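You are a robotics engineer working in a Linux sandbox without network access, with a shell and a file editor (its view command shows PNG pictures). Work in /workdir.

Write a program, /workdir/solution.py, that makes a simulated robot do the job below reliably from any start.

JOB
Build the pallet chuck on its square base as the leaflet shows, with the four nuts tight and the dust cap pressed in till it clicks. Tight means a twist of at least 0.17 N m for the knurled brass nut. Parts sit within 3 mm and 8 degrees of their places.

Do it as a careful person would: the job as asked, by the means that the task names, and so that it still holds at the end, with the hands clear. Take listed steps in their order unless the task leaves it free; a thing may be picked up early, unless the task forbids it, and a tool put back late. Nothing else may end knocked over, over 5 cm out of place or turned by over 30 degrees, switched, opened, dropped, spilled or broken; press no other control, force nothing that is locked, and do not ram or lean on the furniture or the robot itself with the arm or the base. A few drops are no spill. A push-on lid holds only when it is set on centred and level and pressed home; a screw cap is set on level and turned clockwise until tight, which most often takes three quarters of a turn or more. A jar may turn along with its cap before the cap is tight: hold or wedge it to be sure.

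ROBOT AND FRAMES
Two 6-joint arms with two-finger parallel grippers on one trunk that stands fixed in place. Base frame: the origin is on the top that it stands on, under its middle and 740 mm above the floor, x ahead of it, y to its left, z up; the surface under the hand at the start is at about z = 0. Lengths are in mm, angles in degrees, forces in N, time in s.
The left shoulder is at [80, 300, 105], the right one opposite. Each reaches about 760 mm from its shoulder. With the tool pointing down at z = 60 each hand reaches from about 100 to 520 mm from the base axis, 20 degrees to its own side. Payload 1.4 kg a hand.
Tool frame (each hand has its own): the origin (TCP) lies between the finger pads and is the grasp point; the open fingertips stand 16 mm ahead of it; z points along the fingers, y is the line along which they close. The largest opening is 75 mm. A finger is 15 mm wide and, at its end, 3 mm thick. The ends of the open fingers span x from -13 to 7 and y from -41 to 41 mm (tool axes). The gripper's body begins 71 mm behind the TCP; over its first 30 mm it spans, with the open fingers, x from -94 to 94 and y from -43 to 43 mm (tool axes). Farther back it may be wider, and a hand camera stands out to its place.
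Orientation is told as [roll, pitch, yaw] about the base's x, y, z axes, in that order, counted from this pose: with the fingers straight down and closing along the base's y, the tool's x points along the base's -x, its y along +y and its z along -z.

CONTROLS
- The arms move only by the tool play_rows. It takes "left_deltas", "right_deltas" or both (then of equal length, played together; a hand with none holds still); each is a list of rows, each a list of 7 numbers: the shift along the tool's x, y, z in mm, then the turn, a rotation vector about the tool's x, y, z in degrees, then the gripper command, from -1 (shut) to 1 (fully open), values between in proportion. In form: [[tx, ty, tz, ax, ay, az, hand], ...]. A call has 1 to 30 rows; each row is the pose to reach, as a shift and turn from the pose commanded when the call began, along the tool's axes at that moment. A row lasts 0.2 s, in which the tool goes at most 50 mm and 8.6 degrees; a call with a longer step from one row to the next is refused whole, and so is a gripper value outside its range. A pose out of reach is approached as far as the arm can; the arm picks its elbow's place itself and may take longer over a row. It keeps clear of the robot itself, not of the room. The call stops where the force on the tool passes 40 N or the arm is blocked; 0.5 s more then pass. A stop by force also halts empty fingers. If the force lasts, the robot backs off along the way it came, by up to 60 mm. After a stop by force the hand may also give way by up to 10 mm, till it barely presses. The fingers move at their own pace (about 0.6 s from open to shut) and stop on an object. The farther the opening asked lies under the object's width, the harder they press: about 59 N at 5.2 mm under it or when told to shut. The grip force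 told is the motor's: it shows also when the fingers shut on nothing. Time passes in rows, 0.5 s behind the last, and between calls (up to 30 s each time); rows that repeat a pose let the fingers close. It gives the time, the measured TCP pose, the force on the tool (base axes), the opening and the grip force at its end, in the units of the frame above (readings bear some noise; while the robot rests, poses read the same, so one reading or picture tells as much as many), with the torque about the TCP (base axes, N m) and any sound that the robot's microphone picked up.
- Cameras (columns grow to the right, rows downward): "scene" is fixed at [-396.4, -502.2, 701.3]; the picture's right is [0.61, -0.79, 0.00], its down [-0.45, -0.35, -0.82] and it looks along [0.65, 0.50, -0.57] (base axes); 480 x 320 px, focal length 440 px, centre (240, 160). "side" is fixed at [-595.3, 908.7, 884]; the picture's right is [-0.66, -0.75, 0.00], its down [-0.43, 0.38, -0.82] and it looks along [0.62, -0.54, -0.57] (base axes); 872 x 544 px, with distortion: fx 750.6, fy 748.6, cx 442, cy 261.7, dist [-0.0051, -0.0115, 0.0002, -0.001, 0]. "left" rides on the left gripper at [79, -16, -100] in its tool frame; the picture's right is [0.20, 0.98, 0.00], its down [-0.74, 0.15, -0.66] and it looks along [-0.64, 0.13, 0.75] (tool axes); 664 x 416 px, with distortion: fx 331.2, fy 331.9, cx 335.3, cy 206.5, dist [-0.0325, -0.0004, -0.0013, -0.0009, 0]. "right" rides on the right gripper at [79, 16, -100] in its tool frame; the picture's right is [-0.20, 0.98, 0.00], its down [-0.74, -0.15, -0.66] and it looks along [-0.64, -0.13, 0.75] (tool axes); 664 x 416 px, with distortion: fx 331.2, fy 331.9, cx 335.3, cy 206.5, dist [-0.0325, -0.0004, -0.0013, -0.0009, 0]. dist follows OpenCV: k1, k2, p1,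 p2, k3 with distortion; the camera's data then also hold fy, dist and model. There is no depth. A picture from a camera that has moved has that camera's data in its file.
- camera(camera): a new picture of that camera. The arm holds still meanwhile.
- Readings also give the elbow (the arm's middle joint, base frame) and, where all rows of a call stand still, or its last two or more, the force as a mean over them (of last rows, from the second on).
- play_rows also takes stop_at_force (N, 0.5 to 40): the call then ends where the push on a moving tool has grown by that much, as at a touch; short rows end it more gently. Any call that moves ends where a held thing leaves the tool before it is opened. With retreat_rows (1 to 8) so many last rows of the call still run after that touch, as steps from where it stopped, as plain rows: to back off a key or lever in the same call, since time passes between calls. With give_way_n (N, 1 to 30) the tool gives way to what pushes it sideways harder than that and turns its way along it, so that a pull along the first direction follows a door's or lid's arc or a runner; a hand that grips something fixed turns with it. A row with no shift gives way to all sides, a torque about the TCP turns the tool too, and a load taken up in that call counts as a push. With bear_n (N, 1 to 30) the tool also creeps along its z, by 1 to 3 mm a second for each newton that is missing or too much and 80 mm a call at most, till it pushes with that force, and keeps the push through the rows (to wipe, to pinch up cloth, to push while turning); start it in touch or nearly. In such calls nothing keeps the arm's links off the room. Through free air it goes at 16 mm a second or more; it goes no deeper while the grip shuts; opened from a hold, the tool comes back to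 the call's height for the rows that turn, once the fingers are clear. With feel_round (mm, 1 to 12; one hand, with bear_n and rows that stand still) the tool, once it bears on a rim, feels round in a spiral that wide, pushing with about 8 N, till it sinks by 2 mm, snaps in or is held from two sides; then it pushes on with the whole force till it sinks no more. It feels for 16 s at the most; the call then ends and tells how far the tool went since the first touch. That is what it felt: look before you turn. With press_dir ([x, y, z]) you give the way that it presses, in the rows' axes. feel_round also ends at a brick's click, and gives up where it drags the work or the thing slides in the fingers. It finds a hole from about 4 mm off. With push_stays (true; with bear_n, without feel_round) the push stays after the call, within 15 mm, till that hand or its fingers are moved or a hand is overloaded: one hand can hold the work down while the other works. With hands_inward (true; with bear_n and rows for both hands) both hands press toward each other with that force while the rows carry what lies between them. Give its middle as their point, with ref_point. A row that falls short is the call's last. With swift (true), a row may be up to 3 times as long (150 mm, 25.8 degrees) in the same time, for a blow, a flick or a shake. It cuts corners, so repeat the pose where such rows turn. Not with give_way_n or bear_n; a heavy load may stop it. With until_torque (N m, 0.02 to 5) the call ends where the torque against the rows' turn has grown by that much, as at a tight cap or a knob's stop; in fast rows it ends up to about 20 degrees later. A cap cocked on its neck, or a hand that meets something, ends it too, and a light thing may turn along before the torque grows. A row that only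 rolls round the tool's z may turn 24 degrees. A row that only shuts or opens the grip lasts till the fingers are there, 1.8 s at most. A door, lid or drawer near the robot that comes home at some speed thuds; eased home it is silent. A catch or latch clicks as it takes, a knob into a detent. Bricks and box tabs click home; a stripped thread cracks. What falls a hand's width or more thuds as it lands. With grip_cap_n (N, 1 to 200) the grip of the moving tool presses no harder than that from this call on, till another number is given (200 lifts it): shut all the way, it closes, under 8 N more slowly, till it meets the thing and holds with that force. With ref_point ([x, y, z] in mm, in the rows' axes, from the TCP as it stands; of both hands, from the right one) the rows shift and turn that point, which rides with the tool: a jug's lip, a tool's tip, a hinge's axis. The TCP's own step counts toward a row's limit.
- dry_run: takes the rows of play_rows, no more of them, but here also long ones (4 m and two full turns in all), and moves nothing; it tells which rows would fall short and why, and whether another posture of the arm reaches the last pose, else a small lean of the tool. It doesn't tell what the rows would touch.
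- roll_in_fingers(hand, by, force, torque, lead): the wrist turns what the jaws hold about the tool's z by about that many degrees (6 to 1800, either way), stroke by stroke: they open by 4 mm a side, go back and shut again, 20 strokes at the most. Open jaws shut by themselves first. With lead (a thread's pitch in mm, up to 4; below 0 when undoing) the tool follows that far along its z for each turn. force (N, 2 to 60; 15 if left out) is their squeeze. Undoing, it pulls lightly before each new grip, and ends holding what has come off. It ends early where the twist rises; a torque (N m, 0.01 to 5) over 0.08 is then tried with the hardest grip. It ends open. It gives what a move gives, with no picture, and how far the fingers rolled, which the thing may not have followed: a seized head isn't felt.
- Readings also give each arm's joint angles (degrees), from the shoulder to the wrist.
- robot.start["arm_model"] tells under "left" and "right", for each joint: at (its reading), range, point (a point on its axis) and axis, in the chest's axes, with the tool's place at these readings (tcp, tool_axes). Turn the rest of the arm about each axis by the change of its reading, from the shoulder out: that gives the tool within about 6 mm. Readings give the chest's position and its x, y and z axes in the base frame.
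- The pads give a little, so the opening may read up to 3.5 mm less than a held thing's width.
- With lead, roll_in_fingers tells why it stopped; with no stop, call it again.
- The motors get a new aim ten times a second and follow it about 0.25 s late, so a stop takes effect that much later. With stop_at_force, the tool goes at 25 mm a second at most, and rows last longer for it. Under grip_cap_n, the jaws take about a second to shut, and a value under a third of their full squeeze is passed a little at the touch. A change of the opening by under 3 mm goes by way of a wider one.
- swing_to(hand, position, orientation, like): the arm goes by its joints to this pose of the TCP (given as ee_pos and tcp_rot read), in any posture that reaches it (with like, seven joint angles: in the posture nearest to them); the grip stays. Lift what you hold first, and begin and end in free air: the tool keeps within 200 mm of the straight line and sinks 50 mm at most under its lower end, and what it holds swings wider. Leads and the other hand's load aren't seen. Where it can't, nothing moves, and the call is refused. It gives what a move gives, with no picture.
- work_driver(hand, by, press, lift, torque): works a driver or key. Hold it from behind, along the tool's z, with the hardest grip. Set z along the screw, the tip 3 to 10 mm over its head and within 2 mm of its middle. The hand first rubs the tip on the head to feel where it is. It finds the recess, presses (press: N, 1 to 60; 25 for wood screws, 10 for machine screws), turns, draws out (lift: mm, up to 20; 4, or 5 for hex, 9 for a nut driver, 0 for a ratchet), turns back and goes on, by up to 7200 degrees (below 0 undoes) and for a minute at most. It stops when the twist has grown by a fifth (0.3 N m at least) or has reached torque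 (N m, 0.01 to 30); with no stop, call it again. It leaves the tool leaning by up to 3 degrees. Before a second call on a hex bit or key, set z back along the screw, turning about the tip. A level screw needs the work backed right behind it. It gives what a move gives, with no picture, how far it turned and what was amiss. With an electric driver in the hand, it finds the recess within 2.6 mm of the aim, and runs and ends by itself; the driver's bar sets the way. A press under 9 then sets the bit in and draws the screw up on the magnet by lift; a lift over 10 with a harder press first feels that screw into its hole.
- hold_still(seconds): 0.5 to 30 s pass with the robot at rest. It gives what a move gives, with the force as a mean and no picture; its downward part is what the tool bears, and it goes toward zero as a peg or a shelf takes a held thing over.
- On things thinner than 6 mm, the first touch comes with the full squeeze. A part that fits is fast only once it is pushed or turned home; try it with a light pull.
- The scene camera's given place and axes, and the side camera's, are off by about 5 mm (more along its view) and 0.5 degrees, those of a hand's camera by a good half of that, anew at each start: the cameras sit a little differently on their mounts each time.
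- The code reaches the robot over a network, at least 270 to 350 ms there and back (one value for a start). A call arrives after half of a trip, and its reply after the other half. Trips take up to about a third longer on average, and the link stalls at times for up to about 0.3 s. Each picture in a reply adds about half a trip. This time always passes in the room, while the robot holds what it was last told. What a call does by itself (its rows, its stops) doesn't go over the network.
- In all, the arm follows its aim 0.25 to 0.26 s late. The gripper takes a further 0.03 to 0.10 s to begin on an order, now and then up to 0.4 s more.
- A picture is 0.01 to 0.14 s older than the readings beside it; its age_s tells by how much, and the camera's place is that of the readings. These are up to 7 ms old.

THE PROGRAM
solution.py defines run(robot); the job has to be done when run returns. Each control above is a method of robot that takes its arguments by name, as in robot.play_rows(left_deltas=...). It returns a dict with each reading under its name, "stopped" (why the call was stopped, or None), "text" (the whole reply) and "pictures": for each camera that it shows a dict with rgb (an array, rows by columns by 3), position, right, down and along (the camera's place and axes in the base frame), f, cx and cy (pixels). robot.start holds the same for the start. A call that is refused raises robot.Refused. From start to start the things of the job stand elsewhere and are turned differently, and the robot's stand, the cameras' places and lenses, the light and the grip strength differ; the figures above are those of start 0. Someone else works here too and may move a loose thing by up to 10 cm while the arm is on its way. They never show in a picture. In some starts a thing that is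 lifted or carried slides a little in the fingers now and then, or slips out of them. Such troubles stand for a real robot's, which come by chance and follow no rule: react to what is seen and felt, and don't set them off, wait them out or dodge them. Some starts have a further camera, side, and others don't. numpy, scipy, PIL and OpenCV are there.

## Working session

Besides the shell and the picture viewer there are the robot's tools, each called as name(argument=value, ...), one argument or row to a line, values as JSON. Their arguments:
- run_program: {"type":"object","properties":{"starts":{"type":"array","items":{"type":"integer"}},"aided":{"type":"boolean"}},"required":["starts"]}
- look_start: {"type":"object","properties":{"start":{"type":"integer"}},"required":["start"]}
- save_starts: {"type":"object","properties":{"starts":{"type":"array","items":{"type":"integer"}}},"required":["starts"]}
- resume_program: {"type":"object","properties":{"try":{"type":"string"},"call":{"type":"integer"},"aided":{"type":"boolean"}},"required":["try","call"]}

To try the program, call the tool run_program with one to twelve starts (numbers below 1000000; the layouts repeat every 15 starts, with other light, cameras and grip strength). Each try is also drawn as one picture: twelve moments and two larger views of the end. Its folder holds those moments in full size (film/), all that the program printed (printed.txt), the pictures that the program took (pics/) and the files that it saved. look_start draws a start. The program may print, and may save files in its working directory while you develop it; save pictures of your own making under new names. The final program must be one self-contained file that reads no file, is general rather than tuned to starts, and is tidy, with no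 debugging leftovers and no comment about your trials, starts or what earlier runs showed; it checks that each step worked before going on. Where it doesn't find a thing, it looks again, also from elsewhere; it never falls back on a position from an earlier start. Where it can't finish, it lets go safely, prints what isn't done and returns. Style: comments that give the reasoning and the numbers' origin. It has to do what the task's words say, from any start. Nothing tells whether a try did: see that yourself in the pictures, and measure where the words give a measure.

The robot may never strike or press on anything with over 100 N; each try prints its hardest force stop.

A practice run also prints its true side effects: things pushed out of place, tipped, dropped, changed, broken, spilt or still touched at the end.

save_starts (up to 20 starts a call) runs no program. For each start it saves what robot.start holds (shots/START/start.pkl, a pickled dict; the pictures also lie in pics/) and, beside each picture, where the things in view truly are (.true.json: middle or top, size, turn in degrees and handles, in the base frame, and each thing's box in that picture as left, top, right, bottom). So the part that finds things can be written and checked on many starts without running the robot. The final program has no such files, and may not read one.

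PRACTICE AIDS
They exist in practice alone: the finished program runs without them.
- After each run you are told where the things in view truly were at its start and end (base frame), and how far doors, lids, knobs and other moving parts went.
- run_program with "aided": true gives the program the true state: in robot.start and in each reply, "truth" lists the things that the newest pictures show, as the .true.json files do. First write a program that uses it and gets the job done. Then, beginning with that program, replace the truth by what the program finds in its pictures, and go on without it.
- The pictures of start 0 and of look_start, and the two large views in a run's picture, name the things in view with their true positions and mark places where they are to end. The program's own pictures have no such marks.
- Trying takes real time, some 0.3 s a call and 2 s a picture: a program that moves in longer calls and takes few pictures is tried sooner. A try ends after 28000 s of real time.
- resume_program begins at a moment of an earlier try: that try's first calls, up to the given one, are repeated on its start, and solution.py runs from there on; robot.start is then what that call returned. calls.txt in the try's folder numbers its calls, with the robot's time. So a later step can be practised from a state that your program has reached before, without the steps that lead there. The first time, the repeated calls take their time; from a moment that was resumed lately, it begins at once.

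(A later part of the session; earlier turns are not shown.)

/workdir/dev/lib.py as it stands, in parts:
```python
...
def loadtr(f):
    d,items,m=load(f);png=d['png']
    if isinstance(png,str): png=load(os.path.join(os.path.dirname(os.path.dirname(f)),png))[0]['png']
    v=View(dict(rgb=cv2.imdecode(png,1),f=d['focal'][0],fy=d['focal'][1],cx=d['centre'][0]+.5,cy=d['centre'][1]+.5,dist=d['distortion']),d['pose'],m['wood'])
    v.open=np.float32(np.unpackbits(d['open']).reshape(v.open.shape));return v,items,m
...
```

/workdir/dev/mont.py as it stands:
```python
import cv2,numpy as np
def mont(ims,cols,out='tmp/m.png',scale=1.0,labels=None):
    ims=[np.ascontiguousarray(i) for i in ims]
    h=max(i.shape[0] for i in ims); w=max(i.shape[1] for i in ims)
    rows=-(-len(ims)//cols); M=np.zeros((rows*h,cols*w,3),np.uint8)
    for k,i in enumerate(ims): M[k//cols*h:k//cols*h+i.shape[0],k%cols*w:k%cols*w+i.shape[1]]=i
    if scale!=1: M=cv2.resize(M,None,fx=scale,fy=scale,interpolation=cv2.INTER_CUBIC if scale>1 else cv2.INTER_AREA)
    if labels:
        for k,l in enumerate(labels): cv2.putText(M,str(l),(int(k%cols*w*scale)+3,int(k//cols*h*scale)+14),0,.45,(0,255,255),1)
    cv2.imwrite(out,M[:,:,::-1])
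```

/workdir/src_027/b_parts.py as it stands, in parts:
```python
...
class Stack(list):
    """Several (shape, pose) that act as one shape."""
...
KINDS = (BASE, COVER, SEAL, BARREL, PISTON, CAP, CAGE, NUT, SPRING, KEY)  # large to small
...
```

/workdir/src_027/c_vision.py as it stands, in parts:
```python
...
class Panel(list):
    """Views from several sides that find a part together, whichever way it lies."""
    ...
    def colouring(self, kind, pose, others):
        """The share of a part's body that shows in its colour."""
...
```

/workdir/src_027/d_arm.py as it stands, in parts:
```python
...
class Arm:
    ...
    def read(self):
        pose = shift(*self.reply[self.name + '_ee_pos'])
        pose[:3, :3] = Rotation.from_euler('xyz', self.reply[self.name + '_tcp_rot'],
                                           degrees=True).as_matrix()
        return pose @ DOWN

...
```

```bash
cd /workdir && cat src/b_parts.py; cat dev/lib.py; cat tmp/dn.py; cat tmp/fp.py; cat tmp/ev.sh; cat tmp/hr2.py
```

```text
# --------------------------------------------------------------------------------- parts

# An upright prism, solid or cut in from above: round with the radius a, or a box of half
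# sizes a and b. A bevel sets the upper rim back into the material.
Prism = namedtuple('Prism', 'solid low high a b x y bevel', defaults=(0, 0, 0, 0))


class Shape:
    """A solid made of prisms, with points along its edges."""
    MARCH = np.r_[np.geomspace(.6, 8, 8), np.arange(10, 120, 3)]  # steps along a sight line

    def __init__(self, *prisms):
        self.prisms = prisms
        self.height = max(p.high for p in prisms)
        self.radius = max(math.hypot(p.a, p.b) for p in prisms)
        self.middle = self.height / 2 * UP
        # Lower rims lie in shadow, so they weigh less.
        self.rims = np.vstack([self.rim(p, p.high, -p.bevel if p.solid else p.bevel, 1)
                               + self.rim(p, p.low, 0, .3) for p in prisms])

    @staticmethod
    def rim(p, z, wider, weight):
        """Rows of point, tangent and weight round a prism."""
        a, b = p.a + wider, p.b + wider
        if p.b:
            rows = [(a * (i - j * u), b * (j + i * u), -j, i)
                    for i, j in ((1, 0), (0, 1), (-1, 0), (0, -1))
                    for u in np.linspace(-.85, .85, int(4 + (b if i else a) / 2))]
        else:
            rows = [(a * math.cos(t), a * math.sin(t), -math.sin(t), math.cos(t))
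                    for t in np.linspace(0, 2 * math.pi, int(10 + 1.8 * a), endpoint=False)]
        return [(p.x + x, p.y + y, z, u, v, 0, weight) for x, y, u, v in rows]

    def edges(self, eye):
        """The rows of all rims and upright outlines that can be seen from a point."""
        rows = []
        for p in (p for p in self.prisms if p.solid):
            if p.b:  # the big plates' corners are rounded off and give no edge
                feet = [(i * p.a, j * p.b) for i in (1, -1) for j in (1, -1) if p.a < 30]
            else:
                far, way = cmath.polar(complex(eye[0] - p.x, eye[1] - p.y))
                half = math.acos(p.a / max(far, p.a))
                feet = [(p.a * math.cos(t), p.a * math.sin(t)) for t in (way + half, way - half)]
            heights = np.linspace(p.low, p.high, int(3 + (p.high - p.low) / 2.5))[1:-1]
            rows += [(p.x + x, p.y + y, z, 0, 0, 1, 1) for x, y in feet for z in heights]
        rows = np.vstack([self.rims, *rows])
        return rows[~self.hides(rows[:, :3], eye)]

    def hides(self, points, eye):
        lines = points[:, None] + unit(eye - points)[:, None] * self.MARCH[:, None]
        x, y, z = np.ascontiguousarray(lines.transpose(2, 0, 1), np.float32)
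        inside = np.zeros(x.shape, bool)
        for p in self.prisms:
            u, v = x - p.x, y - p.y
            hit = (abs(u) < p.a) & (abs(v) < p.b) if p.b else u * u + v * v < p.a ** 2
            hit &= z > p.low
            inside = inside | hit & (z < p.high) if p.solid else inside & ~hit
        return inside.any(1)

    def lowest(self, pose):
        return min(apply(pose, self.rims[:, :3])[:, 2].min(), pose[2, 3])

    def distance(self, points):
        """How far points lie outside the solid prisms."""
        x, y, z = np.moveaxis(points, -1, 0)
        return np.min([np.maximum(np.maximum(abs(x - p.x) - p.a, abs(y - p.y) - p.b) if p.b
                                  else np.hypot(x - p.x, y - p.y) - p.a,
                                  np.maximum(z - p.high, p.low - z))
                       for p in self.prisms if p.solid], 0)


class Stack(list):
    """Several (shape, pose) that act as one shape."""

    def edges(self, eye):
        rows = []
        for shape, pose in self:
            own = shape.edges(apply(inv(pose), eye))
            rows.append(np.c_[apply(pose, own[:, :3]), own[:, 3:6] @ pose[:3, :3].T, own[:, 6]])
        rows = np.vstack(rows)
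        return rows[~self.hides(rows[:, :3], eye)]

    def hides(self, points, eye):
        hidden = np.zeros(len(points), bool)
        for shape, pose in self:
            hidden |= shape.hides(apply(inv(pose), points), apply(inv(pose), eye))
        return hidden

    def distance(self, points):
        return np.min([shape.distance(apply(inv(pose), points)) for shape, pose in self], 0)


def tube(height, outer, inner, bevel=0.):
    return Shape(Prism(1, 0, height, outer, bevel=bevel), Prism(0, 0, height, inner, bevel=bevel))


# All sizes were measured in close views of the parts. A part's frame is under its middle.
POCKETS = [apply(turn(z=60 * i), (22, 0, 0))[:2] for i in range(6)]
STUDS = [(52, 52), (-52, -52), (52, -52), (-52, 52)]  # crosswise, as nuts are tightened
SLOTS = [(10.4, 6.4, 45, 0), (10.4, 6.4, -45, 0), (6.4, 10.4, 0, 45), (6.4, 10.4, 0, -45)]

# period: the turn after which a part looks the same (0 if it is round). rests: the height
# at which it is laid out. bands: level rings (height, inner and outer radius) with the
# colour that shows there, or with '-' the colour that does not.
Kind = namedtuple('Kind', 'name count period rests shape bands')
BASE = Kind('base', 1, 180, 0,
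            Shape(Prism(1, 2.4, 22, 65, 65, bevel=.3), Prism(1, 22, 32, 33.45),
                  *(Prism(0, 8, 32, 6.67, 0, *xy) for xy in POCKETS),
                  *(Prism(1, 22, 81.2, 3, 0, *xy, 1) for xy in STUDS)),
            ((32, 0, 30, 'grey'), (22, 42, 60, 'black'), (32, 0, 12, '-black'),
             (22, 105, 115, '-black')))
SEAL = Kind('seal', 1, 0, 12, tube(4, 48.9, 34.6), ((4, 37, 47, 'red'), (4, 15, 27, '-red')))
SPRING = Kind('spring', 6, 0, 0, tube(25, 6, 3.9),
              ((23, 0, 5, 'yellow'), (3, 0, 5, 'yellow'), (12, 10, 18, 'wood')))
BARREL = Kind('barrel', 1, 0, 0,
              Shape(Prism(1, 1.5, 34, 49, bevel=.25), Prism(0, 1.5, 32.5, 34.45)),
              ((34, 37, 47, 'grey'), (34, 52, 60, 'wood')))
PISTON = Kind('piston', 1, 0, 0,
              Shape(Prism(1, 1, 8.7, 33.5, bevel=.6), Prism(1, 9.3, 24.7, 14, bevel=.35),
                    Prism(0, 9.3, 24.5, 9, bevel=.4)),
              ((9, 18, 31, 'grey'), (9, 38, 46, 'wood')))
CAGE = Kind('ball cage', 1, 0, 0, tube(17.8, 20, 14.8, .25),
            ((17, 15, 19, 'yellow'), (3, 15, 19, 'yellow'), (9, 26, 32, 'wood')))
COVER = Kind('cover', 1, 90, 0,
             Shape(Prism(1, 0, 10, 65, 65), Prism(1, 10, 24.8, 29, bevel=.3),
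                   Prism(0, 0, 24.3, 21.2, bevel=.7),
                   *(Prism(0, 0, 10, 3.6, 0, *xy) for xy in STUDS),
                   *(Prism(0, 3, 10, *slot) for slot in SLOTS)),
             ((10, 42, 62, 'teal'), (25, 22, 28, '-teal'), (10, 80, 95, 'wood')))
NUT = Kind('nut', 4, 0, 0, tube(14, 11, 3.5, .4),
           ((10, 4, 10, 'yellow'), (2, 4, 10, 'yellow'), (7, 17, 23, 'wood')))
KEY = Kind('key block', 4, 180, 0, Shape(Prism(1, .5, 26.6, 9.9, 5.9, bevel=.5)),
           ((27, 0, 5, 'grey'), (27, 14, 22, 'wood')))
CAP = Kind('dust cap', 1, 0, 0,
           Shape(Prism(1, 8, 9.7, 24.7), Prism(1, 9.7, 24.7, 10.9, bevel=.5)),
           ((10, 0, 22, 'orange'), (10, 30, 36, 'wood')))
KINDS = (BASE, COVER, SEAL, BARREL, PISTON, CAP, CAGE, NUT, SPRING, KEY)  # large to small
# The base's two brass air fittings, on either of the sides that can have them.
FITTINGS = [Shape(Prism(1, 5, 17, 5, 8, x, y)) for x in (45, -45) for y in (72, -72)]


def small(kind):
    """Whether a part is about as high as it is wide, and so can lie on its side."""
    return kind.shape.radius < 22


def leeway(kind):
    """How far under and over its seat a part may show once it is put there. Views differ by
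    3 mm. A nut may slide down its stud, the cap is yet to be pressed home, and the barrel's
    rim is easily taken for the piston's."""
    return -9 if kind is NUT else -3, 7 if kind is CAP else 5 if kind is PISTON else 3


def tilts(kind):
    """The tilts at which a part comes to rest on the bare top. Overturned, the cap leans on
    its knob and its rim."""
    return (0, 90, 180) if small(kind) else (0, 133) if kind is CAP else (0,)


def lies(kind, leaning=False):
    """The ways in which a dropped part may show, as poses about its middle: a small one
    upright or on a side, or else leaning; a flat one level, with an edge on something, or
    overturned."""
    poses = [turn(z=yaw) for yaw in range(0, kind.period or 1, 15)]
    if not small(kind):
        poses += [turn(z=way) @ turn(y=tilt) @ turn(z=-way) @ pose
                  for tilt in (9, 19, 30, *tilts(kind)[1:])
                  for way in range(0, 360, 20 if tilt > 90 else 45) for pose in poses]
    elif leaning:
        poses = [turn(z=way) @ turn(y=tilt) @ face for tilt in (18, 36, 54, 72)
                 for way in range(0, 360, 24) for face in poses[::6]]
    else:
        poses += [turn(z=way) @ turn(y=90) @ face for way in range(0, 180, 15)
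                  for face in poses[::6]]
    return [pose @ shift(*-kind.shape.middle) for pose in poses]
import pickle,glob,sys,time,os
sys.path.insert(0,'/workdir/dev')
from mont import mont
for _f in sorted(glob.glob('/workdir/src/*.py')): exec(compile(open(_f).read(),_f,'exec'))
np.set_printoptions(suppress=True,precision=2,linewidth=200,legacy='1.25')
def readpose(r,h):
    T=shift(*r[h+'_ee_pos']);T[:3,:3]=Rotation.from_euler('xyz',r[h+'_tcp_rot'],degrees=True).as_matrix();return T@DOWN
def campose(p):
    T=shift(*p['position']);T[:3,:3]=Rotation.from_matrix(np.array([p['right'],p['down'],p['along']]).T).as_matrix();return T
def draw(v,items,scale=2,crop=None,mask=False,flip=True):
    im=v.rgb.copy()
    if mask: im[v.open<.5]=im[v.open<.5]//2+np.uint8([0,0,90])
    im=cv2.resize(im,None,fx=scale,fy=scale,interpolation=cv2.INTER_CUBIC);U=[]
    for k,(sh,T) in enumerate(items):
        rows=v.edges(sh,T)[0];uv=(v.project(apply(T,rows[:,:3]))+.5)*scale-.5
        for u in uv: cv2.circle(im,(int(round(u[0])),int(round(u[1]))),1 if scale>2 else 0,[(0,255,0),(255,0,255),(0,255,255)][k%3],-1)
    if crop:
        sh,T=items[0];c=(v.project(apply(T,[0,0,sh.height/2]))*scale).astype(int)
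        x=np.clip(c[0]-crop//2,0,im.shape[1]-crop);y=np.clip(c[1]-crop//2,0,im.shape[0]-crop);im=im[y:y+crop,x:x+crop]
    return im[::-1,::-1]
def truthposes(st,log=()):
    out=[]
    for t in st['truth']+[t for l in log for t in l['c'].get('truth',[])]:
        k=[k for k in KINDS if k.name in t['name']]
        if not k: continue
        k=k[0];T=shift(*t['centre'][:2],k.rests)@turn(z=t['yaw'])@shift(0,6.5*(k is BASE))
        if not any(k is k2 and norm(T[:2,3]-T2[:2,3])<5 for k2,T2 in out): out.append((k,T))
    return out
class _U(pickle.Unpickler):
    def persistent_load(self, p):
        return None if p == 'robot' else globals()[p[1:]] if p[0] == 'c' else KINDS[int(p[1:])] if p[0] == 'k' else KINDS[int(p[1:])].shape
def load(f): return _U(open(f,'rb')).load()
def loadjob(f):
    job=load(f);job.__dict__.setdefault('finds',[]);[a.__dict__.setdefault('caution',0) for a in job.arms];job.clutter=job.distances(6.*job.clutter,6*np.arange(50));job.__dict__.setdefault('trail',[]);return job
def loadtr(f):
    d,items,m=load(f);png=d['png']
    if isinstance(png,str): png=load(os.path.join(os.path.dirname(os.path.dirname(f)),png))[0]['png']
    v=View(dict(rgb=cv2.imdecode(png,1),f=d['focal'][0],fy=d['focal'][1],cx=d['centre'][0]+.5,cy=d['centre'][1]+.5,dist=d['distortion']),d['pose'],m['wood'])
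    v.open=np.float32(np.unpackbits(d['open']).reshape(v.open.shape));return v,items,m
def say(*a): print(*a)
def trace(tag,v,items,fit=None,*more): print(tag,*(np.round([fit.score,fit.shown],2) if fit else ()),*more)
def state(a): return ''
def checkpoint(j): pass
import json
def picview(job,run,f):
    p=json.load(open(f));p['rgb']=cv2.imread(f[:-4]+'png')[...,::-1].copy();h=f.split('_')[-1][:-5];arm=[a for a in job.arms if a.name==h][0]
    best=None
    if not hasattr(arm,'given'):
        st=pickle.load(open('shots/0/start.pkl','rb'));arm.given=inv(readpose(st,h))@campose(st['pictures'][h])
    q=arm.linkage.inverse(campose(p)@inv(arm.given))
    v=View(p,arm.mount,arm.window.wood);v.block_hand(2);v.shot=Shot(arm,q,0);v.pose=v.shot.pose();return v
def picviews(job,run,a,b):
    num=lambda f:int(re.findall(r'(\d+)[_.]',os.path.basename(f))[0])
    calls=[int(l.split()[0]) for l in open(f'runs/{run}/texts.txt') if l.split()[1]=='camera']
    fs=sorted([f for f in glob.glob(f'runs/{run}/pics/*.json') if num(f)>0 and 'true' not in f],key=num)
    return [picview(job,run,f) for f,c in zip(fs,calls) if a<=c<=b]
import glob,collections,numpy as np,sys,re
D=collections.defaultdict(list)
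for f in [f for r in sys.argv[1:] for f in sorted(glob.glob(f'runs/{r}_*/log.txt'))]:
    kind=None;last=None
    for l in open(f,errors='ignore'):
        w=l.split()
        if len(w)<3: continue
        if w[1]=='PLAN': kind=w[2]
        if w[1] in('down','rub'): last=float(w[2])
        if w[1]=='done':
            v=[float(x) for x in re.findall(r'\[(.*)\]',l)[0].split()]
            D[kind].append((v[2],float(w[2]),float(w[3]),last,np.hypot(v[3],v[4]),f.split('start')[1].split('/')[0]+':'+w[0]))
for k,v in D.items():
    v=sorted(v);print(k,len(v),'z',np.percentile([x[0] for x in v],[0,5,25,50,75,95,100]).round(1),'score',np.percentile([x[1] for x in v],[0,5,25,50,75,100]).round(2),'shown',min(x[2] for x in v),'tilt',max(x[4] for x in v).round(1))
    print('   hi',[(x[0],x[1],x[3],x[5]) for x in v[-5:]]);print('   lo',[(x[0],x[1],x[3],x[5]) for x in v[:3]]);print('   weak',[(x[0],x[1],x[3],x[5]) for x in sorted(v,key=lambda x:x[1])[:5]])
exec(open('/workdir/dev/lib.py').read())
cv2.setNumThreads(1)
import re
for d in sorted(glob.glob('/workdir/runs/02[35]_start*')):
    kind=None;o=[]
    for l in open(d+'/log.txt',errors='ignore'):
        w=l.split()
        if len(w)<3: continue
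        if w[1]=='PLAN': kind=w[2]
        if w[1]=='done' and kind in('barrel','piston') and float(w[2])>.45:
            c=int(w[0]);v,items,m=loadtr(glob.glob(f'{d}/tr/{c:04d}*done*')[0])
            vb,ib,_=loadtr(sorted(glob.glob(f'{d}/tr/{c:04d}*base*'))[-1])
            built,bp=ib[0];seat=shift(z=47.3)
            others=[(Stack([s for s in built if s[0] is not PISTON.shape]),bp)]
            fit=v.search(PISTON.shape,[bp@seat],np.outer(range(*leeway(PISTON))[2:],UP),(.4,.4,1.5,2,2,2),others)
            o.append(f'{kind[0]} {fit.score:.2f} z{between(bp@seat,fit.pose)[2]:.1f}')
    print(d[-3:],*o,end=' | ')
f(){ echo "== $1"; awk -v a=$2 -v b=$3 '$1+0>=a && $1+0<=b' runs/${R:-027}_start$1/log.txt | grep -v '!!' | grep -E " (${P:-DROPPED|TROUBLE|FOUND|RIGHT|PLAN|GAVE|SKIP|END})" | grep -v "TEST DROP" | sed -E 's/\[[-0-9. ]{24,}\]$//; s/TROUBLE/T/; s/key block/key/; s/([0-9]\.[0-9])[0-9] /\1 /g' | cut -c1-${4:-80}; }
exec(open('/workdir/tmp/hr.py').read().split("if __name__")[0])
class S:
    def __init__(s,p): s.p=p;s.fix=np.eye(4)
    def pose(s): return s.fix@s.p
def trace(*a): pass
ims=[];L=[]
for a in sys.argv[1:]:
    r,s,c=a.split(':');t0=time.time();o=[];reg=[]
    def say(*x):
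        if 'spot' in x[0]: o.append(x[1:])
        if 'register' in x[0]: reg.append(f'{x[1]:.2f}/{norm(x[3][:3]):.1f}')
    job,views,kind,near,seats,found=case(f'0{r}_start{s}',int(c));job.finds=[]
    for v in views: v.shot=S(v.pose)
    job.circle=lambda *a:iter(views)
    pose=job.hunt(kind,near,seats,.36)
    n=len(seats)*bool(reg)
    same='-' if pose is None and found is None else 'NEW' if found is None else 'LOST' if pose is None else 'same' if norm(found-apply(pose,kind.shape.middle))<kind.shape.height/2+5 else 'OTHER'
    t=[];seen=[]
    for x in sorted(o,key=lambda x:-x[1]):
        if not any(norm(x[2]-y)<6 for y in seen): seen.append(x[2]);t.append(f"{x[0]:.2f}>{x[1]:.2f}{x[2].round().astype(int)}t{x[3]:.0f}{'S' if x[4] else ''}".replace('  ',' '))
    print(a,kind.name[:6],same,f'{time.time()-t0:.0f}s',*reg,'seat',round(max([x[0] for x in o[:n]],default=0),2),'|',*t[:2],flush=True)
```

```bash
cd /workdir && sed -n '/^class Panel/,$p' src/c_vision.py; grep -n "def tinted" -A22 src/c_vision.py; grep -n "def colours" -B2 -A28 src/c_vision.py
```

```text
class Panel(list):
    """Views from several sides that find a part together, whichever way it lies."""

    def outlines(self, kind, middle, half):
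        """The places round a point where edges suggest a large part, best first."""
        shifts = np.vstack([square(half, 5).reshape(-1, 3) + z * UP for z in range(12, 63, 5)])
        rows = kind.shape.rims[kind.shape.rims[:, 6] > .5][::4]
        grains = [cv2.GaussianBlur(view.grain * view.open[..., None], (0, 0), 3) for view in self]
        scores = np.max([sum(view.agreement(rows, shift(*middle[:2]) @ lie, shifts, grain)
                             for view, grain in zip(self, grains)) for lie in lies(kind)], 0)
        return best_of(shifts + (*middle[:2], 0), scores, .3, 30)

    def locate(self, kind, spot, others, leaning=False):
        """The best (score, pose) of a part with its middle or its top near a spot."""
        spacing, lean = (1.5, 6 if leaning else 1.5) if small(kind) else (2.5, 6)
        shifts = spacing * (np.indices((11, 11, 17)).reshape(3, -1).T - (5, 5, 11))
        grains, starts = [cv2.GaussianBlur(view.grain, (0, 0), spacing) for view in self], []
        for lie in lies(kind, leaning):
            pose, scores = shift(*spot) @ lie, np.zeros(len(shifts))
            for view, grain in zip(self, grains):
                rows, shown = view.edges(kind.shape, pose, others)
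                if len(rows) >= 8:
                    rows = rows[::1 + len(rows) // 120]
                    scores += shown * view.agreement(rows, pose, shifts, grain)
            starts.append((scores.max(), shift(*spot + shifts[scores.argmax()]), lie))
        return max((self.fit(Stack([(kind.shape, lie)]), middle, (4, 4, 4, lean, lean, 6), others)
                    for _, middle, lie in sorted(starts, key=first)[-4:]), key=first)

    def colouring(self, kind, pose, others):
        """The share of a part's body that shows in its colour."""
        z, inner, outer, colour = kind.bands[0]
        points = np.array([apply(pose @ turn(z=yaw), ((inner + outer) / 2, 0, z * share))
                           for yaw in range(0, 360, 30) for share in (.3, .5, .7, .9)])
        seen, matched = 1., 0.
        for view in self:
            pixels = view.project(points[None])
            shown = sample(view.open, pixels) * ~Stack(others).hides(points, view.pose[:3, 3])
            seen += shown.sum()
            matched += (shown * sample(view.colours[colour], pixels)).sum()
        return matched / seen

    def fit(self, shape, pose, spread, others):
        """Pools the views' fits by their weights. One view alone cannot earn the full score."""
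        for reaches in ((6, 4), (4, 3), (3, 2), (2, 2)):
            fits = [view.fit(shape, pose, spread, others, reaches) for view in self]
            pose = pose @ step(np.linalg.solve(
                sum(fit.weight for fit in fits) + np.diag(np.power(spread, -2.)),
                sum(fit.weight @ between(pose, fit.pose) for fit in fits)))
        fits = [view.fit(shape, pose, [.5] * 6, others, (2, 2)) for view in self]
        return (sum(fit.score * fit.shown for fit in fits)
                / max(1.3, sum(fit.shown for fit in fits)), pose @ shape[0][1])


def leaf_through(views):
    """Each view with its camera's pose as now known. Its layers take 13 MB, so they are
    dropped after use."""
    for view in views:
        view.pose = view.shot.pose()
        yield view
        for layer in ('light', 'grain', 'colours'):
            vars(view).pop(layer, None)
100:    def tinted(self, kind):
101-        """The picture to fit a kind in. A spring's coils make false edges, so for springs
102-        it holds only what is yellower than the wood, with the gaps filled."""
103-        if kind is not SPRING:
104-            return self
105-        view = copy.copy(self)
106-        yellow = self.light[..., 1] - self.light[..., 2] * math.exp(2.2 * self.wood[1] + .15)
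107-        yellow = cv2.morphologyEx(np.maximum(yellow, .001), cv2.MORPH_CLOSE,
108-                                  cv2.getStructuringElement(cv2.MORPH_ELLIPSE, (9, 9)))
109-        view.light = np.dstack([yellow] * 3)
110-        view.grain = self.directions(cv2.GaussianBlur(25 * view.light ** .45, (0, 0), .6))
111-        return view
112-
113-    @staticmethod
114-    def find_wood(tints, known):
115-        """The wooden top's tint: the commonest warm one. It tells the colour cast, which
116-        stays for a camera, and the exposure, which doesn't."""
117-        tints = tints[:, :60].reshape(3, -1).T  # the rows beyond look at the wall
118-        warmth = tints[:, 0] + tints[:, 1]
119-        wood = known.copy() if known is not None else np.median(
120-            tints[warmth >= .6 * np.percentile(warmth, 88)], 0)
121-        for _ in range(6):
122-            near = tints[norm(tints[:, :2] - wood[:2], axis=1) < .07]
81-
82-    @cached_property
83:    def colours(self):
84-        """Soft masks, from the tints as counted from the wood's."""
85-        a, b, shade = self.tints() - self.wood[:, None, None]
86-        grey = ramp(a + b, -.1, -.22) * ramp(a, -.45, -.33)
87-        return {'grey': grey, 'black': grey * ramp(shade, .1, -.6),
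88-                'wood': ramp(abs(a + b - .03), .19, .13) * ramp(abs(a - b), .2, .12),
89-                'yellow': ramp(b - a, .08, .22) * ramp(b, .05, .2),
90-                'orange': ramp(a, .12, .25) * ramp(b, -.05, .1) * ramp(b - a, .45, .25),
91-                'red': ramp(a - b, .25, .45), 'teal': ramp(a, -.28, -.42)}
92-
93-    @staticmethod
94-    def directions(image):
95-        """Each pixel's edge direction as a doubled angle, of length 1 for any clear edge."""
96-        gx, gy = cv2.Sobel(image, -1, 1, 0), cv2.Sobel(image, -1, 0, 1)
97-        xx, yy, xy = (gx * gx).sum(2), (gy * gy).sum(2), (gx * gy).sum(2)
98-        return np.dstack([yy - xx, -2 * xy]) / (xx + yy + 40)[..., None]
99-
100-    def tinted(self, kind):
101-        """The picture to fit a kind in. A spring's coils make false edges, so for springs
102-        it holds only what is yellower than the wood, with the gaps filled."""
103-        if kind is not SPRING:
104-            return self
105-        view = copy.copy(self)
106-        yellow = self.light[..., 1] - self.light[..., 2] * math.exp(2.2 * self.wood[1] + .15)
107-        yellow = cv2.morphologyEx(np.maximum(yellow, .001), cv2.MORPH_CLOSE,
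108-                                  cv2.getStructuringElement(cv2.MORPH_ELLIPSE, (9, 9)))
109-        view.light = np.dstack([yellow] * 3)
110-        view.grain = self.directions(cv2.GaussianBlur(25 * view.light ** .45, (0, 0), .6))
111-        return view
```

```bash
cd /workdir && export OMP_NUM_THREADS=1 OPENBLAS_NUM_THREADS=1; cat > tmp/hs.py <<'E'
import glob,collections,numpy as np,sys,re
D=collections.defaultdict(list);E=collections.defaultdict(list)
for f in [f for r in sys.argv[1:] for f in sorted(glob.glob(f'runs/{r}_*/log.txt'))]:
    kind=None;prev=None
    for l in open(f,errors='ignore'):
        w=l.split()
        if len(w)<3 or '!!' in l: continue
        if w[1]=='PLAN': kind=w[2]
        if w[1]=='held':
            (D if prev=='grip' else E)[kind].append((float(w[2]),float(w[3]),f.split('start')[1].split('/')[0]+':'+w[0]))
        if w[1] in('grip','held'): prev=w[1]
for n,X in (('fresh',D),('later',E)):
  for k,v in X.items():
    v=sorted(v);print(n,k,len(v),np.percentile([x[0] for x in v],[0,2,5,25,50,100]).round(2),[(x[0],x[2]) for x in v[:5]])
E
python tmp/hs.py 023 025 027; . tmp/ev.sh; P="pick|held|grip|base|above|down|rub|done|TROUBLE|PLAN|DROPPED|FOUND|RIGHT" f 119 700 790 150
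```

```text
fresh seal 41 [0.64 0.66 0.66 0.7  0.73 0.84] [(0.64, '116:70'), (0.66, '122:63'), (0.66, '89:63'), (0.67, '88:62'), (0.68, '77:62')]
fresh spring 235 [0.07 0.15 0.18 0.27 0.36 0.78] [(0.07, '114:233'), (0.1, '83:181'), (0.15, '113:193'), (0.15, '88:113'), (0.15, '91:140')]
fresh barrel 37 [0.69 0.7  0.7  0.74 0.78 0.84] [(0.69, '99:262'), (0.7, '101:289'), (0.7, '122:356'), (0.71, '87:234'), (0.72, '77:267')]
fresh piston 36 [0.38 0.42 0.45 0.49 0.53 0.64] [(0.38, '116:334'), (0.44, '113:300'), (0.45, '100:267'), (0.46, '115:338'), (0.46, '98:296')]
fresh ball 36 [0.49 0.5  0.51 0.55 0.57 0.77] [(0.49, '119:465'), (0.51, '100:295'), (0.51, '96:359'), (0.53, '89:327'), (0.53, '120:343')]
fresh cover 39 [0.76 0.77 0.78 0.8  0.82 0.87] [(0.76, '113:360'), (0.77, '98:348'), (0.78, '114:345'), (0.79, '99:359'), (0.79, '120:367')]
fresh nut 151 [0.4  0.47 0.51 0.58 0.62 0.95] [(0.4, '116:499'), (0.42, '115:505'), (0.47, '115:483'), (0.47, '90:384'), (0.48, '118:558')]
fresh key 166 [0.1  0.33 0.44 0.56 0.66 0.85] [(0.1, '77:863'), (0.12, '119:750'), (0.29, '120:703'), (0.32, '79:932'), (0.36, '118:797')]
fresh dust 39 [0.67 0.69 0.7  0.73 0.76 0.82] [(0.67, '113:995'), (0.69, '87:890'), (0.7, '100:1077'), (0.7, '115:929'), (0.7, '98:912')]
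later seal 78 [0.65 0.7  0.71 0.79 0.81 0.87] [(0.65, '116:72'), (0.7, '97:67'), (0.7, '99:67'), (0.71, '101:68'), (0.71, '116:77')]
later spring 453 [0.11 0.18 0.2  0.28 0.36 0.91] [(0.11, '95:145'), (0.11, '95:153'), (0.12, '123:315'), (0.13, '112:251'), (0.16, '112:142')]
later barrel 68 [0.67 0.71 0.72 0.78 0.82 0.91] [(0.67, '113:280'), (0.71, '88:247'), (0.72, '83:354'), (0.72, '122:358'), (0.72, '99:264')]
later piston 69 [0.48 0.5  0.51 0.55 0.57 0.66] [(0.48, '121:348'), (0.5, '116:336'), (0.51, '116:339'), (0.51, '122:386'), (0.51, '97:419')]
later ball 64 [0.51 0.51 0.52 0.55 0.57 0.82] [(0.51, '91:438'), (0.51, '96:361'), (0.52, '96:364'), (0.52, '115:424'), (0.53, '114:324')]
later cover 134 [0.73 0.75 0.77 0.79 0.81 0.88] [(0.73, '99:361'), (0.74, '114:349'), (0.74, '113:362'), (0.75, '114:352'), (0.76, '83:434')]
later nut 260 [0.41 0.45 0.51 0.57 0.62 0.94] [(0.41, '88:394'), (0.43, '120:494'), (0.44, '90:386'), (0.45, '120:491'), (0.45, '122:477')]
later key 296 [0.   0.43 0.55 0.66 0.74 0.9 ] [(0.0, '113:932'), (0.0, '113:949'), (0.3, '119:752'), (0.35, '113:971'), (0.39, '119:756')]
later dust 68 [0.64 0.67 0.7  0.74 0.79 0.86] [(0.64, '76:1163'), (0.66, '76:1166'), (0.68, '79:1065'), (0.7, '90:1003'), (0.7, '90:999')]
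== 119
701 pick 0.7 0.6 
703 pick 0.8 0.6 
707 grip [ 0.2 -0.1 0.6 -0. 0.1 0.2] lag[-0.8 -1. -0.4] F[-0. -1. 0.] w26.1
712 down 29.4 lag[-1.6 -0.3 -0.3] F[-0. 1. -0.] w26.1
713 down 18.5 lag[-0.5 -0.8 0.7] F[-0. 1. 0.] w26.1
714 down 9.8 lag[-0.8 -1.3 0.7] F[-1. -3. -1.] w26.1
715 down 7.6 lag[ 0. -0.5 1.9] F[-0. -1. 1.] w26.1
716 down 5.9 lag[ 1.1 -0.1 3.7] F[0. 0. 4.] w26.1
717 down 5.8 lag[1.8 1.3 6.6] F[2. 1. 6.] w26.1
720 RIGHT 0.8 right 36.0 9.0 19.8 [ 302.7 -184.9 0.4]
722 pick 0.7 1.0 
724 pick 0.7 1.0 
730 grip [ 1.1 -1.9 0.8 0.4 0.7 0.2] lag[ 2.6 -0.2 3.2] F[ 2. -1. 3.] w19.5
735 down 23.3 lag[-2.3 -0.7 -0.9] F[-0. -0. 0.] w19.5
736 down 10.7 lag[-2.5 -0.4 -1.5] F[ 1. -1. 0.] w19.5
737 down 4.8 lag[-2.2 -1.1 -1.2] F[-0. -0. -0.] w19.5
738 down 3.3 lag[-0. 0.1 0.8] F[-1. 0. 1.] w19.5
739 down 3.0 lag[3. 1.5 3.6] F[ 1. -0. 1.] w19.5
742 PLAN key 2.7 2.7 True right [ 305.8 -183.1] 8.0 12
744 pick 0.4 1.0 
746 pick 0.4 1.0 
748 grip [ 0.9 -3.4 2.2 0.4 -0.1 0.3] lag[ 2.7 1.3 -0.7] F[-1. 0. 0.] w13.3
750 held 0.1 0.6 0.1 [-0. -0. -0. 0. -0. 0.]
752 held 0.3 0.6 0.1 
752 base 0.5 0.6 
756 held 0.3 0.5 0.2 
756 base 0.5 0.5 
762 above 72.9 [-0.3 0.5] lag[-1.9 -2.2 -2. ] F[-1. -1. -1.] w13.3
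763 down 71.9 [ 1.4 -2.1] lag[-0.2 -1.1 0.8] F[ 0. -0. 0.] w13.3
764 down 65.8 [-0.4 0.8] lag[-0.8 -1.3 -1.1] F[ 0. -0. -1.] w13.3
765 down 64.1 [ 0.6 -0.2] lag[-0.6 -0.6 0.3] F[ 1. -1. -0.] w13.3
769 base 0.5 0.6 
769 done 0.4 0.8 
769 PLAN key 2.5 2.5 True right [ 379.6 -486.5] 8.0 12
771 pick 0.7 1.0 
773 pick 0.6 1.0 
778 grip [-0.5 0.5 -2.3 -0.2 -0.1 0.1] lag[-1. -0.2 -0.9] F[-1. 0. -0.] w11.0
780 held 0.7 0.5 0.7 
781 DROPPED key at row 5 of 22 [ 410.4 -323.8 142. ]
```

```bash
cd /workdir && . tmp/ev.sh; export P="pick|held|grip|above|done|TROUBLE|PLAN|DROPPED|FOUND|RIGHT"; R=023 f 77 853 885 120; f 120 695 722 120; R=023 f 79 925 950 120;  f 113 920 975 120; ls runs/027_start119/tr | grep -E '^07(4[4-9]|5|6)'
```

```text
== 77
854 pick 0.3 1.0 
857 pick 0.2 1.0 
861 grip [-0.3 -0.3 1.8 0.2 0.4 0.2] lag[ 1.6 2.1 -0.4] F[-0. 1. 1.] w18.9
863 held 0.1 0.3 0.0 
865 held 0.5 0.5 0.2 
867 held 0.4 0.7 0.1 
873 above 72.1 [-0.5 -0.2] lag[ 0.4 1.9 -1.2] F[ 1. 0. -1.] w18.9
879 done 0.3 0.7 
== 120
695 pick 0.6 1.0 
698 pick 0.4 1.0 
701 grip [ 1. -0.3 0.8 -0.1 0.2 0.2] lag[ 0.2 0.5 -0.3] F[-3. 9. 1.] w11.1
703 held 0.2 0.4 0.2 [ 0.2 0. 0. -0. -0.2 0. ]
705 held 0.8 0.4 0.8 
707 held 0.8 0.3 0.8 [ 0. 0.1 0. -0. 0.2 0. ]
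709 above 72.6 [0.2 0.2] lag[ 0.2 -0. -0.7] F[ 0. 0. -1.] w11.1
716 done 0.7 0.8 
716 PLAN dust cap 5.6 5.6 True right [ 257.2 -374. ] 24.0 22
719 pick 0.7 1.0 
721 pick 0.7 1.0 
== 79
926 pick 0.4 1.0 
928 pick 0.4 1.0 
930 grip [-0.9 -0.2 -0.1 -0.1 -0. 0.1] lag[ 1.3 -0.5 -2. ] F[-1. 0. 2.] w11.0
932 held 0.3 0.2 0.1 [-5.3 0. 0. -0. 4.1 0. ]
934 held 0.6 0.3 0.4 
938 held 0.6 0.5 0.5 
943 above 71.5 [ 0.2 -0.1] lag[-0.4 -2. -5.2] F[ 1. 0. -0.] w11.0
== 113
920 held 0.4 0.1 0.4 [ 0.1 -0. 0. 0. -0. -0. ]
923 above 73.0 [ 0.1 -0.1] lag[-1. -1. 2.9] F[0. 1. 1.] w11.1
932 held 0.0 0.0 0.0 [0. 0. 0. 0. 0. 0.]
939 above 71.3 [-2.1 -0.7] lag[-0.2 -8. -8.8] F[-1. -3. -2.] w11.1
949 held 0.0 0.0 0.0 [0. 0. 0. 0. 0. 0.]
956 above 73.2 [ 1.2 -0. ] lag[0.4 0.6 2.2] F[-1. -0. 0.] w11.1
971 held 0.3 0.1 0.2 
0744_0198_pick.pkl
0746_0199_pick.pkl
0750_0200_held.pkl
0752_0201_held.pkl
0752_0202_base.pkl
0756_0203_held.pkl
0756_0204_base.pkl
0769_0205_base.pkl
0769_0206_done.pkl
```

```bash
cd /workdir && grep -E "^(748|749|751|755|765|778|779|781|782) " runs/027_start119/texts.txt | cut -c1-420; grep -E "^ *(747|748|749|751|766|767) " runs/027_start119/calls.txt | cut -c1-260; cat dev/head.py 2>/dev/null | head -80; ls dev
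```

```text
748 play_rows {'grip_cap_n': 40, 'swift': False} ["right joints allow a turn about the tool's z of: [210.0, -30.0]"]
749 play_rows {'grip_cap_n': 40, 'swift': False} ["right joints allow a turn about the tool's z of: [210.0, -30.0]"]
751 play_rows {'grip_cap_n': 40, 'swift': False} ["right joints allow a turn about the tool's z of: [190.0, -50.0]"]
755 play_rows {'grip_cap_n': 40, 'swift': False} ["right joints allow a turn about the tool's z of: [180.0, -50.0]"]
765 play_rows {'grip_cap_n': 40, 'swift': False} ["right joints allow a turn about the tool's z of: [190.0, -50.0]"]
778 play_rows {'grip_cap_n': 40, 'swift': False} ["right joints allow a turn about the tool's z of: [40.0, -200.0]"]
779 play_rows {'grip_cap_n': 40, 'swift': False} ["right joints allow a turn about the tool's z of: [40.0, -200.0]"]
781 play_rows {'grip_cap_n': 40, 'swift': False} ["right joints allow a turn about the tool's z of: [50.0, -190.0]"]
782 play_rows {'grip_cap_n': 40, 'swift': False} ["right joints allow a turn about the tool's z of: [50.0, -190.0]"]
747 1280.7 s play_rows
748 1282.4 s play_rows
749 1284.6 s play_rows
751 1288.0 s play_rows
766 1306.0 s play_rows
767 1307.3 s play_rows
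brief.py
build.py
e1.py
e2.py
ed.py
ex.py
hunt.py
kin.py
lib.py
mock.py
mon.sh
mont.py
replay.py
show.py
stat.py
tail.py
vis.py
x_big.py
x_drop.py
x_drop2.py
```

```bash
cd /workdir && export OMP_NUM_THREADS=1 OPENBLAS_NUM_THREADS=1; cat > tmp/fc.py <<'E'
exec(open('/workdir/dev/lib.py').read())
cv2.setNumThreads(1)
import collections
from multiprocessing import Pool
def one(d):
    out=[]
    for l in open(d+'/log.txt',errors='ignore'):
        w=l.split()
        if len(w)<3 or '!!' in l: continue
        if w[1]=='done':
            c=int(w[0])
            try:
                v,items,m=loadtr(glob.glob(f'{d}/tr/{c:04d}*done*')[0])
                vb,ib,_=loadtr(sorted(glob.glob(f'{d}/tr/{c:04d}*base*'))[-1])
            except Exception as e: continue
            sh,pose=items[0];kind=[k for k in KINDS if k.shape is sh][0]
            built,bp=ib[0];others=[(Stack(built[:-1]),bp)]
            out.append((kind.name,round(float(Panel([v]).colouring(kind,pose,others)),2),float(w[2]),d[-3:].strip('t')+':'+w[0]))
    return out
if __name__=='__main__':
    D=collections.defaultdict(list)
    with Pool(6) as p:
        for o in p.map(one,sorted(glob.glob('/workdir/runs/02[357]_start*'))):
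            for k,*r in o: D[k].append(tuple(r))
    for k,v in D.items():
        v=sorted(x for x in v if x[1]>.42);print(k,len(v),np.percentile([x[0] for x in v],[0,2,5,25,50,100]).round(2),v[:6])
E
nproc; time python tmp/fc.py
```

```text
1
seal 38 [0.87 0.87 0.92 0.96 0.98 0.98] [(0.87, 0.88, '89:82'), (0.87, 0.9, '119:82'), (0.93, 0.57, '90:76'), (0.93, 0.88, '113:109'), (0.94, 0.9, '122:77'), (0.95, 0.91, '100:79')]
spring 213 [0.26 0.93 0.97 0.98 0.98 0.98] [(0.26, 0.8, '87:226'), (0.61, 0.94, '117:240'), (0.85, 0.63, '99:254'), (0.91, 0.58, '114:251'), (0.93, 0.78, '83:344'), (0.94, 0.8, '87:202')]
barrel 34 [0.92 0.93 0.93 0.97 0.98 0.98] [(0.92, 0.89, '89:286'), (0.93, 0.88, '119:401'), (0.93, 0.89, '78:279'), (0.94, 0.88, '123:369'), (0.96, 0.86, '93:268'), (0.96, 0.87, '99:275')]
piston 34 [0.97 0.98 0.98 0.98 0.98 0.98] [(0.97, 0.6, '94:344'), (0.98, 0.59, '121:365'), (0.98, 0.6, '123:399'), (0.98, 0.6, '93:293'), (0.98, 0.61, '116:351'), (0.98, 0.61, '120:335')]
ball cage 32 [0.88 0.89 0.89 0.92 0.92 0.97] [(0.88, 0.69, '76:334'), (0.89, 0.66, '88:323'), (0.89, 0.7, '91:452'), (0.9, 0.68, '81:319'), (0.9, 0.73, '75:350'), (0.91, 0.65, '98:338')]
cover 32 [0.8  0.81 0.81 0.86 0.88 0.97] [(0.8, 0.76, '75:471'), (0.81, 0.75, '93:349'), (0.81, 0.8, '78:374'), (0.83, 0.75, '99:383'), (0.85, 0.73, '114:368'), (0.85, 0.75, '83:469')]
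nut 127 [0.91 0.94 0.95 0.97 0.98 0.98] [(0.91, 0.7, '118:739'), (0.93, 0.71, '122:594'), (0.94, 0.65, '97:593'), (0.94, 0.69, '118:711'), (0.94, 0.77, '123:530'), (0.95, 0.68, '122:545')]
key block 118 [0.   0.33 0.35 0.94 0.98 0.98] [(0.0, 0.47, '119:769'), (0.32, 0.62, '96:854'), (0.33, 0.72, '89:1061'), (0.33, 0.74, '88:922'), (0.34, 0.55, '81:852'), (0.35, 0.58, '118:815')]
dust cap 31 [0.85 0.86 0.86 0.95 0.98 0.98] [(0.85, 0.76, '96:939'), (0.86, 0.72, '120:762'), (0.87, 0.77, '90:1014'), (0.88, 0.74, '75:942'), (0.88, 0.77, '80:905'), (0.92, 0.76, '77:997')]
real	0m14.081s
user	0m20.513s
sys	0m4.662s
```

```bash
cd /workdir && . tmp/ev.sh; export P="pick|held|grip|above|down|rub|done|TROUBLE|PLAN|DROPPED|FOUND|RIGHT"; grep -h "stopped" runs/027_start119/log.txt runs/027_start123/log.txt | grep -v '!!' | grep -v "TEST DROP" | cut -c1-200; f 119 781 1000 110 | head -70
```

```text
410 TROUBLE the left arm stopped: stopped in row 1 (left hand): the held thing left the tool; the commanded pose is now the measured one [ -0.3 21.4 5.3 -37.7 0.6 4.5]
841 TROUBLE the right arm stopped: stopped in row 19 (right hand): the force on the tool passed its limit at 40 N (the readings are from after the stop); the commanded pose is now the measured one [ 4
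768 TROUBLE the left arm stopped: stopped in row 24 (left hand): the force on the tool passed its limit at 40 N (the readings are from after the stop); the commanded pose is now the measured one [-58.
== 119
781 DROPPED key at row 5 of 22 [ 410.4 -323.8 142. ]
793 FOUND key [ 399.8 -448.5 -0.6] 0.73
793 PLAN key 4.3 4.3 True right [ 399.8 -448.5] 16.0 12
795 pick 0.6 1.0 
797 pick 0.6 1.0 
803 grip [ 0.2 -0.9 1.9 0.1 0.1 0. ] lag[-0.8 0.4 -1.5] F[-2. 0. 0.] w11.7
805 held 0.7 0.4 0.7 
808 held 0.6 0.4 0.6 
816 held 0.6 0.4 0.6 [-0. -0. -0. 0. 0.3 -0. ]
823 above 87.7 [ 6.2 -2.6] lag[ 8.6 7.4 63. ] F[-2. -2. 22.] w11.7
824 down 87.9 [ 7.2 -3.1] lag[ 8.2 7.6 52.6] F[-3. -3. 19.] w11.7
825 rub 88.1 [ 8.7 -3.9] lag[ 8.4 7.3 49.7] F[ 0. -1. 18.] w11.7
826 down 88.1 [ 8.5 -4.1] lag[ 9.7 10.7 50. ] F[-1. -2. 19.] w11.7
827 rub 88.1 [ 9.2 -4.7] lag[ 8.4 8.3 49.2] F[-2. -2. 18.] w11.7
828 down 88.0 [ 9. -5.] lag[10.6 11.3 49.6] F[-1. -1. 18.] w11.7
829 rub 87.9 [10.5 -5. ] lag[ 9.3 9.1 49. ] F[-0. -1. 17.] w11.7
830 down 87.8 [ 9.8 -5.7] lag[11. 12.6 49.3] F[-1. -1. 17.] w11.7
832 held 0.6 0.4 0.6 
839 above 81.1 [ 9.4 -6.9] lag[24.8 35.9 68.1] F[-1. 1. 26.] w11.7
840 down 82.5 [10.9 -7.5] lag[24.7 35.7 65.2] F[-1. 0. 23.] w11.6
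841 T the right arm stopped: stopped in row 19 (right hand): the force on the tool passed its limit at 40 N (t
847 held 0.7 0.4 0.3 [ 1.2 0. -3.1 0. 5.2 0. ]
848 down 25.8 lag[-1. 0.1 -0.3] F[0. 1. 0.] w11.7
849 down 15.1 lag[-0.7 0. 1. ] F[ 1. 1. -0.] w11.7
850 down 2.2 lag[-0.9 -0.2 -0. ] F[2. 0. 1.] w11.7
851 down 0.3 lag[-1.1 -0.4 1.5] F[-0. -0. 1.] w11.7
852 down 0.2 lag[-0.7 -1. 4.9] F[-2. -1. 4.] w11.7
855 PLAN key 6.6 6.6 True right [ 290.7 -237.4] 24.0 12
857 pick 0.4 1.0 [0.3 0.7 0.2 0. 0.1 0. ]
859 pick 0.4 1.0 
861 grip [-0.4 0.1 0.5 -0.1 -0.4 -0.1] lag[-0.1 -0.2 -0.6] F[0. 1. 2.] w11.0
863 held 0.6 0.4 0.6 
865 held 0.8 0.5 0.7 
868 held 0.8 0.4 0.8 [-0.2 0. -0. 0. 0.5 0. ]
871 above 72.3 [0.3 0.3] lag[ 0.4 -0.4 -2.7] F[ 1. 1. -0.] w11.0
872 down 68.6 [-0.2 0.5] lag[ 0.2 0.1 -2.3] F[ 1. 1. -0.] w11.0
873 down 65.2 [0. 0.5] lag[ 0.2 0.5 -1.8] F[1. 0. 1.] w11.0
874 down 65.0 [0. 0.5] lag[0.6 0.5 0.5] F[3. 3. 2.] w11.0
878 done 0.6 0.8 
878 PLAN key 9.3 9.3 True right [ 560.4 -460.6] 24.0 20
880 pick 0.5 1.0 
882 pick 0.5 1.0 
885 grip [ 1.2 -0.2 2.3 -0.1 0.2 0.2] lag[ 0.8 -0. -0.8] F[ 9. -2. 1.] w19.2
887 held 0.5 0.4 0.5 
889 held 0.6 0.4 0.6 [-0. 0. -0. 0. -0. 0.]
897 held 0.7 0.4 0.7 [ 0. -0. -0. 0. -0. 0.]
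904 above 87.9 [7.6 3.9] lag[24.8 13.1 56.2] F[-3. -3. 20.] w19.2
905 down 68.1 [11.7 1.9] lag[28.5 11.3 26.3] F[3. 0. 8.] w19.3
906 down 68.0 [12.2 2.1] lag[30.6 12.5 39.1] F[ 2. -0. 14.] w19.3
907 rub 67.9 [12.3 2.7] lag[28.3 12.3 42.2] F[ 1. -2. 14.] w19.3
908 down 67.9 [12.1 2.6] lag[32.1 13. 42.3] F[ 1. -1. 15.] w19.3
909 rub 67.8 [12.1 3. ] lag[28.1 12.6 42.4] F[-0. -0. 14.] w19.3
910 down 67.7 [11.6 3.2] lag[31.9 13.4 42.4] F[ 1. -1. 15.] w19.3
911 rub 68.0 [11.2 4. ] lag[27.8 13. 42.8] F[ 1. 0. 16.] w19.3
912 down 67.9 [11.1 3.7] lag[30.9 14.4 42.5] F[ 1. -2. 13.] w19.3
914 held 0.6 0.3 0.2 
921 above 71.4 [-5.1 1.9] lag[25.4 16.7 24. ] F[ 2. -0. 9.] w19.2
922 down 71.2 [-3.6 2.1] lag[25.3 17.1 29.6] F[ 3. 3. 15.] w19.2
923 rub 71.3 [-5. 2.1] lag[27.8 14.7 31.3] F[ 1. -1. 11.] w19.2
924 down 71.2 [-4.3 2. ] lag[25.3 16.1 33.7] F[ 1. -0. 12.] w19.2
925 rub 71.3 [-5.6 1.7] lag[26.8 14.7 31.3] F[ 1. -0. 12.] w19.2
926 down 71.3 [-5.2 1.8] lag[24.4 15.5 33.5] F[ 1. 0. 12.] w19.2
927 rub 71.4 [-6.4 2.1] lag[26.6 14.5 31.5] F[ 3. 1. 13.] w19.2
928 down 71.4 [-5.4 1.8] lag[23.8 15.8 33.5] F[ 2. -0. 13.] w19.3
930 held 0.7 0.3 0.7 
937 above 71.7 [-4.4 1.4] lag[ 6.8 16.8 25.5] F[-2. 1. 9.] w19.2
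938 down 71.5 [-5.8 1.4] lag[ 7.1 17.1 30.3] F[ 1. 2. 14.] w19.2
939 rub 71.3 [-5.6 1. ] lag[11.6 15.6 30.6] F[ 0. 2. 12.] w19.2
940 down 70.9 [-4.5 0. ] lag[ 9.2 15.6 32.8] F[-2. -1. 13.] w19.2
```

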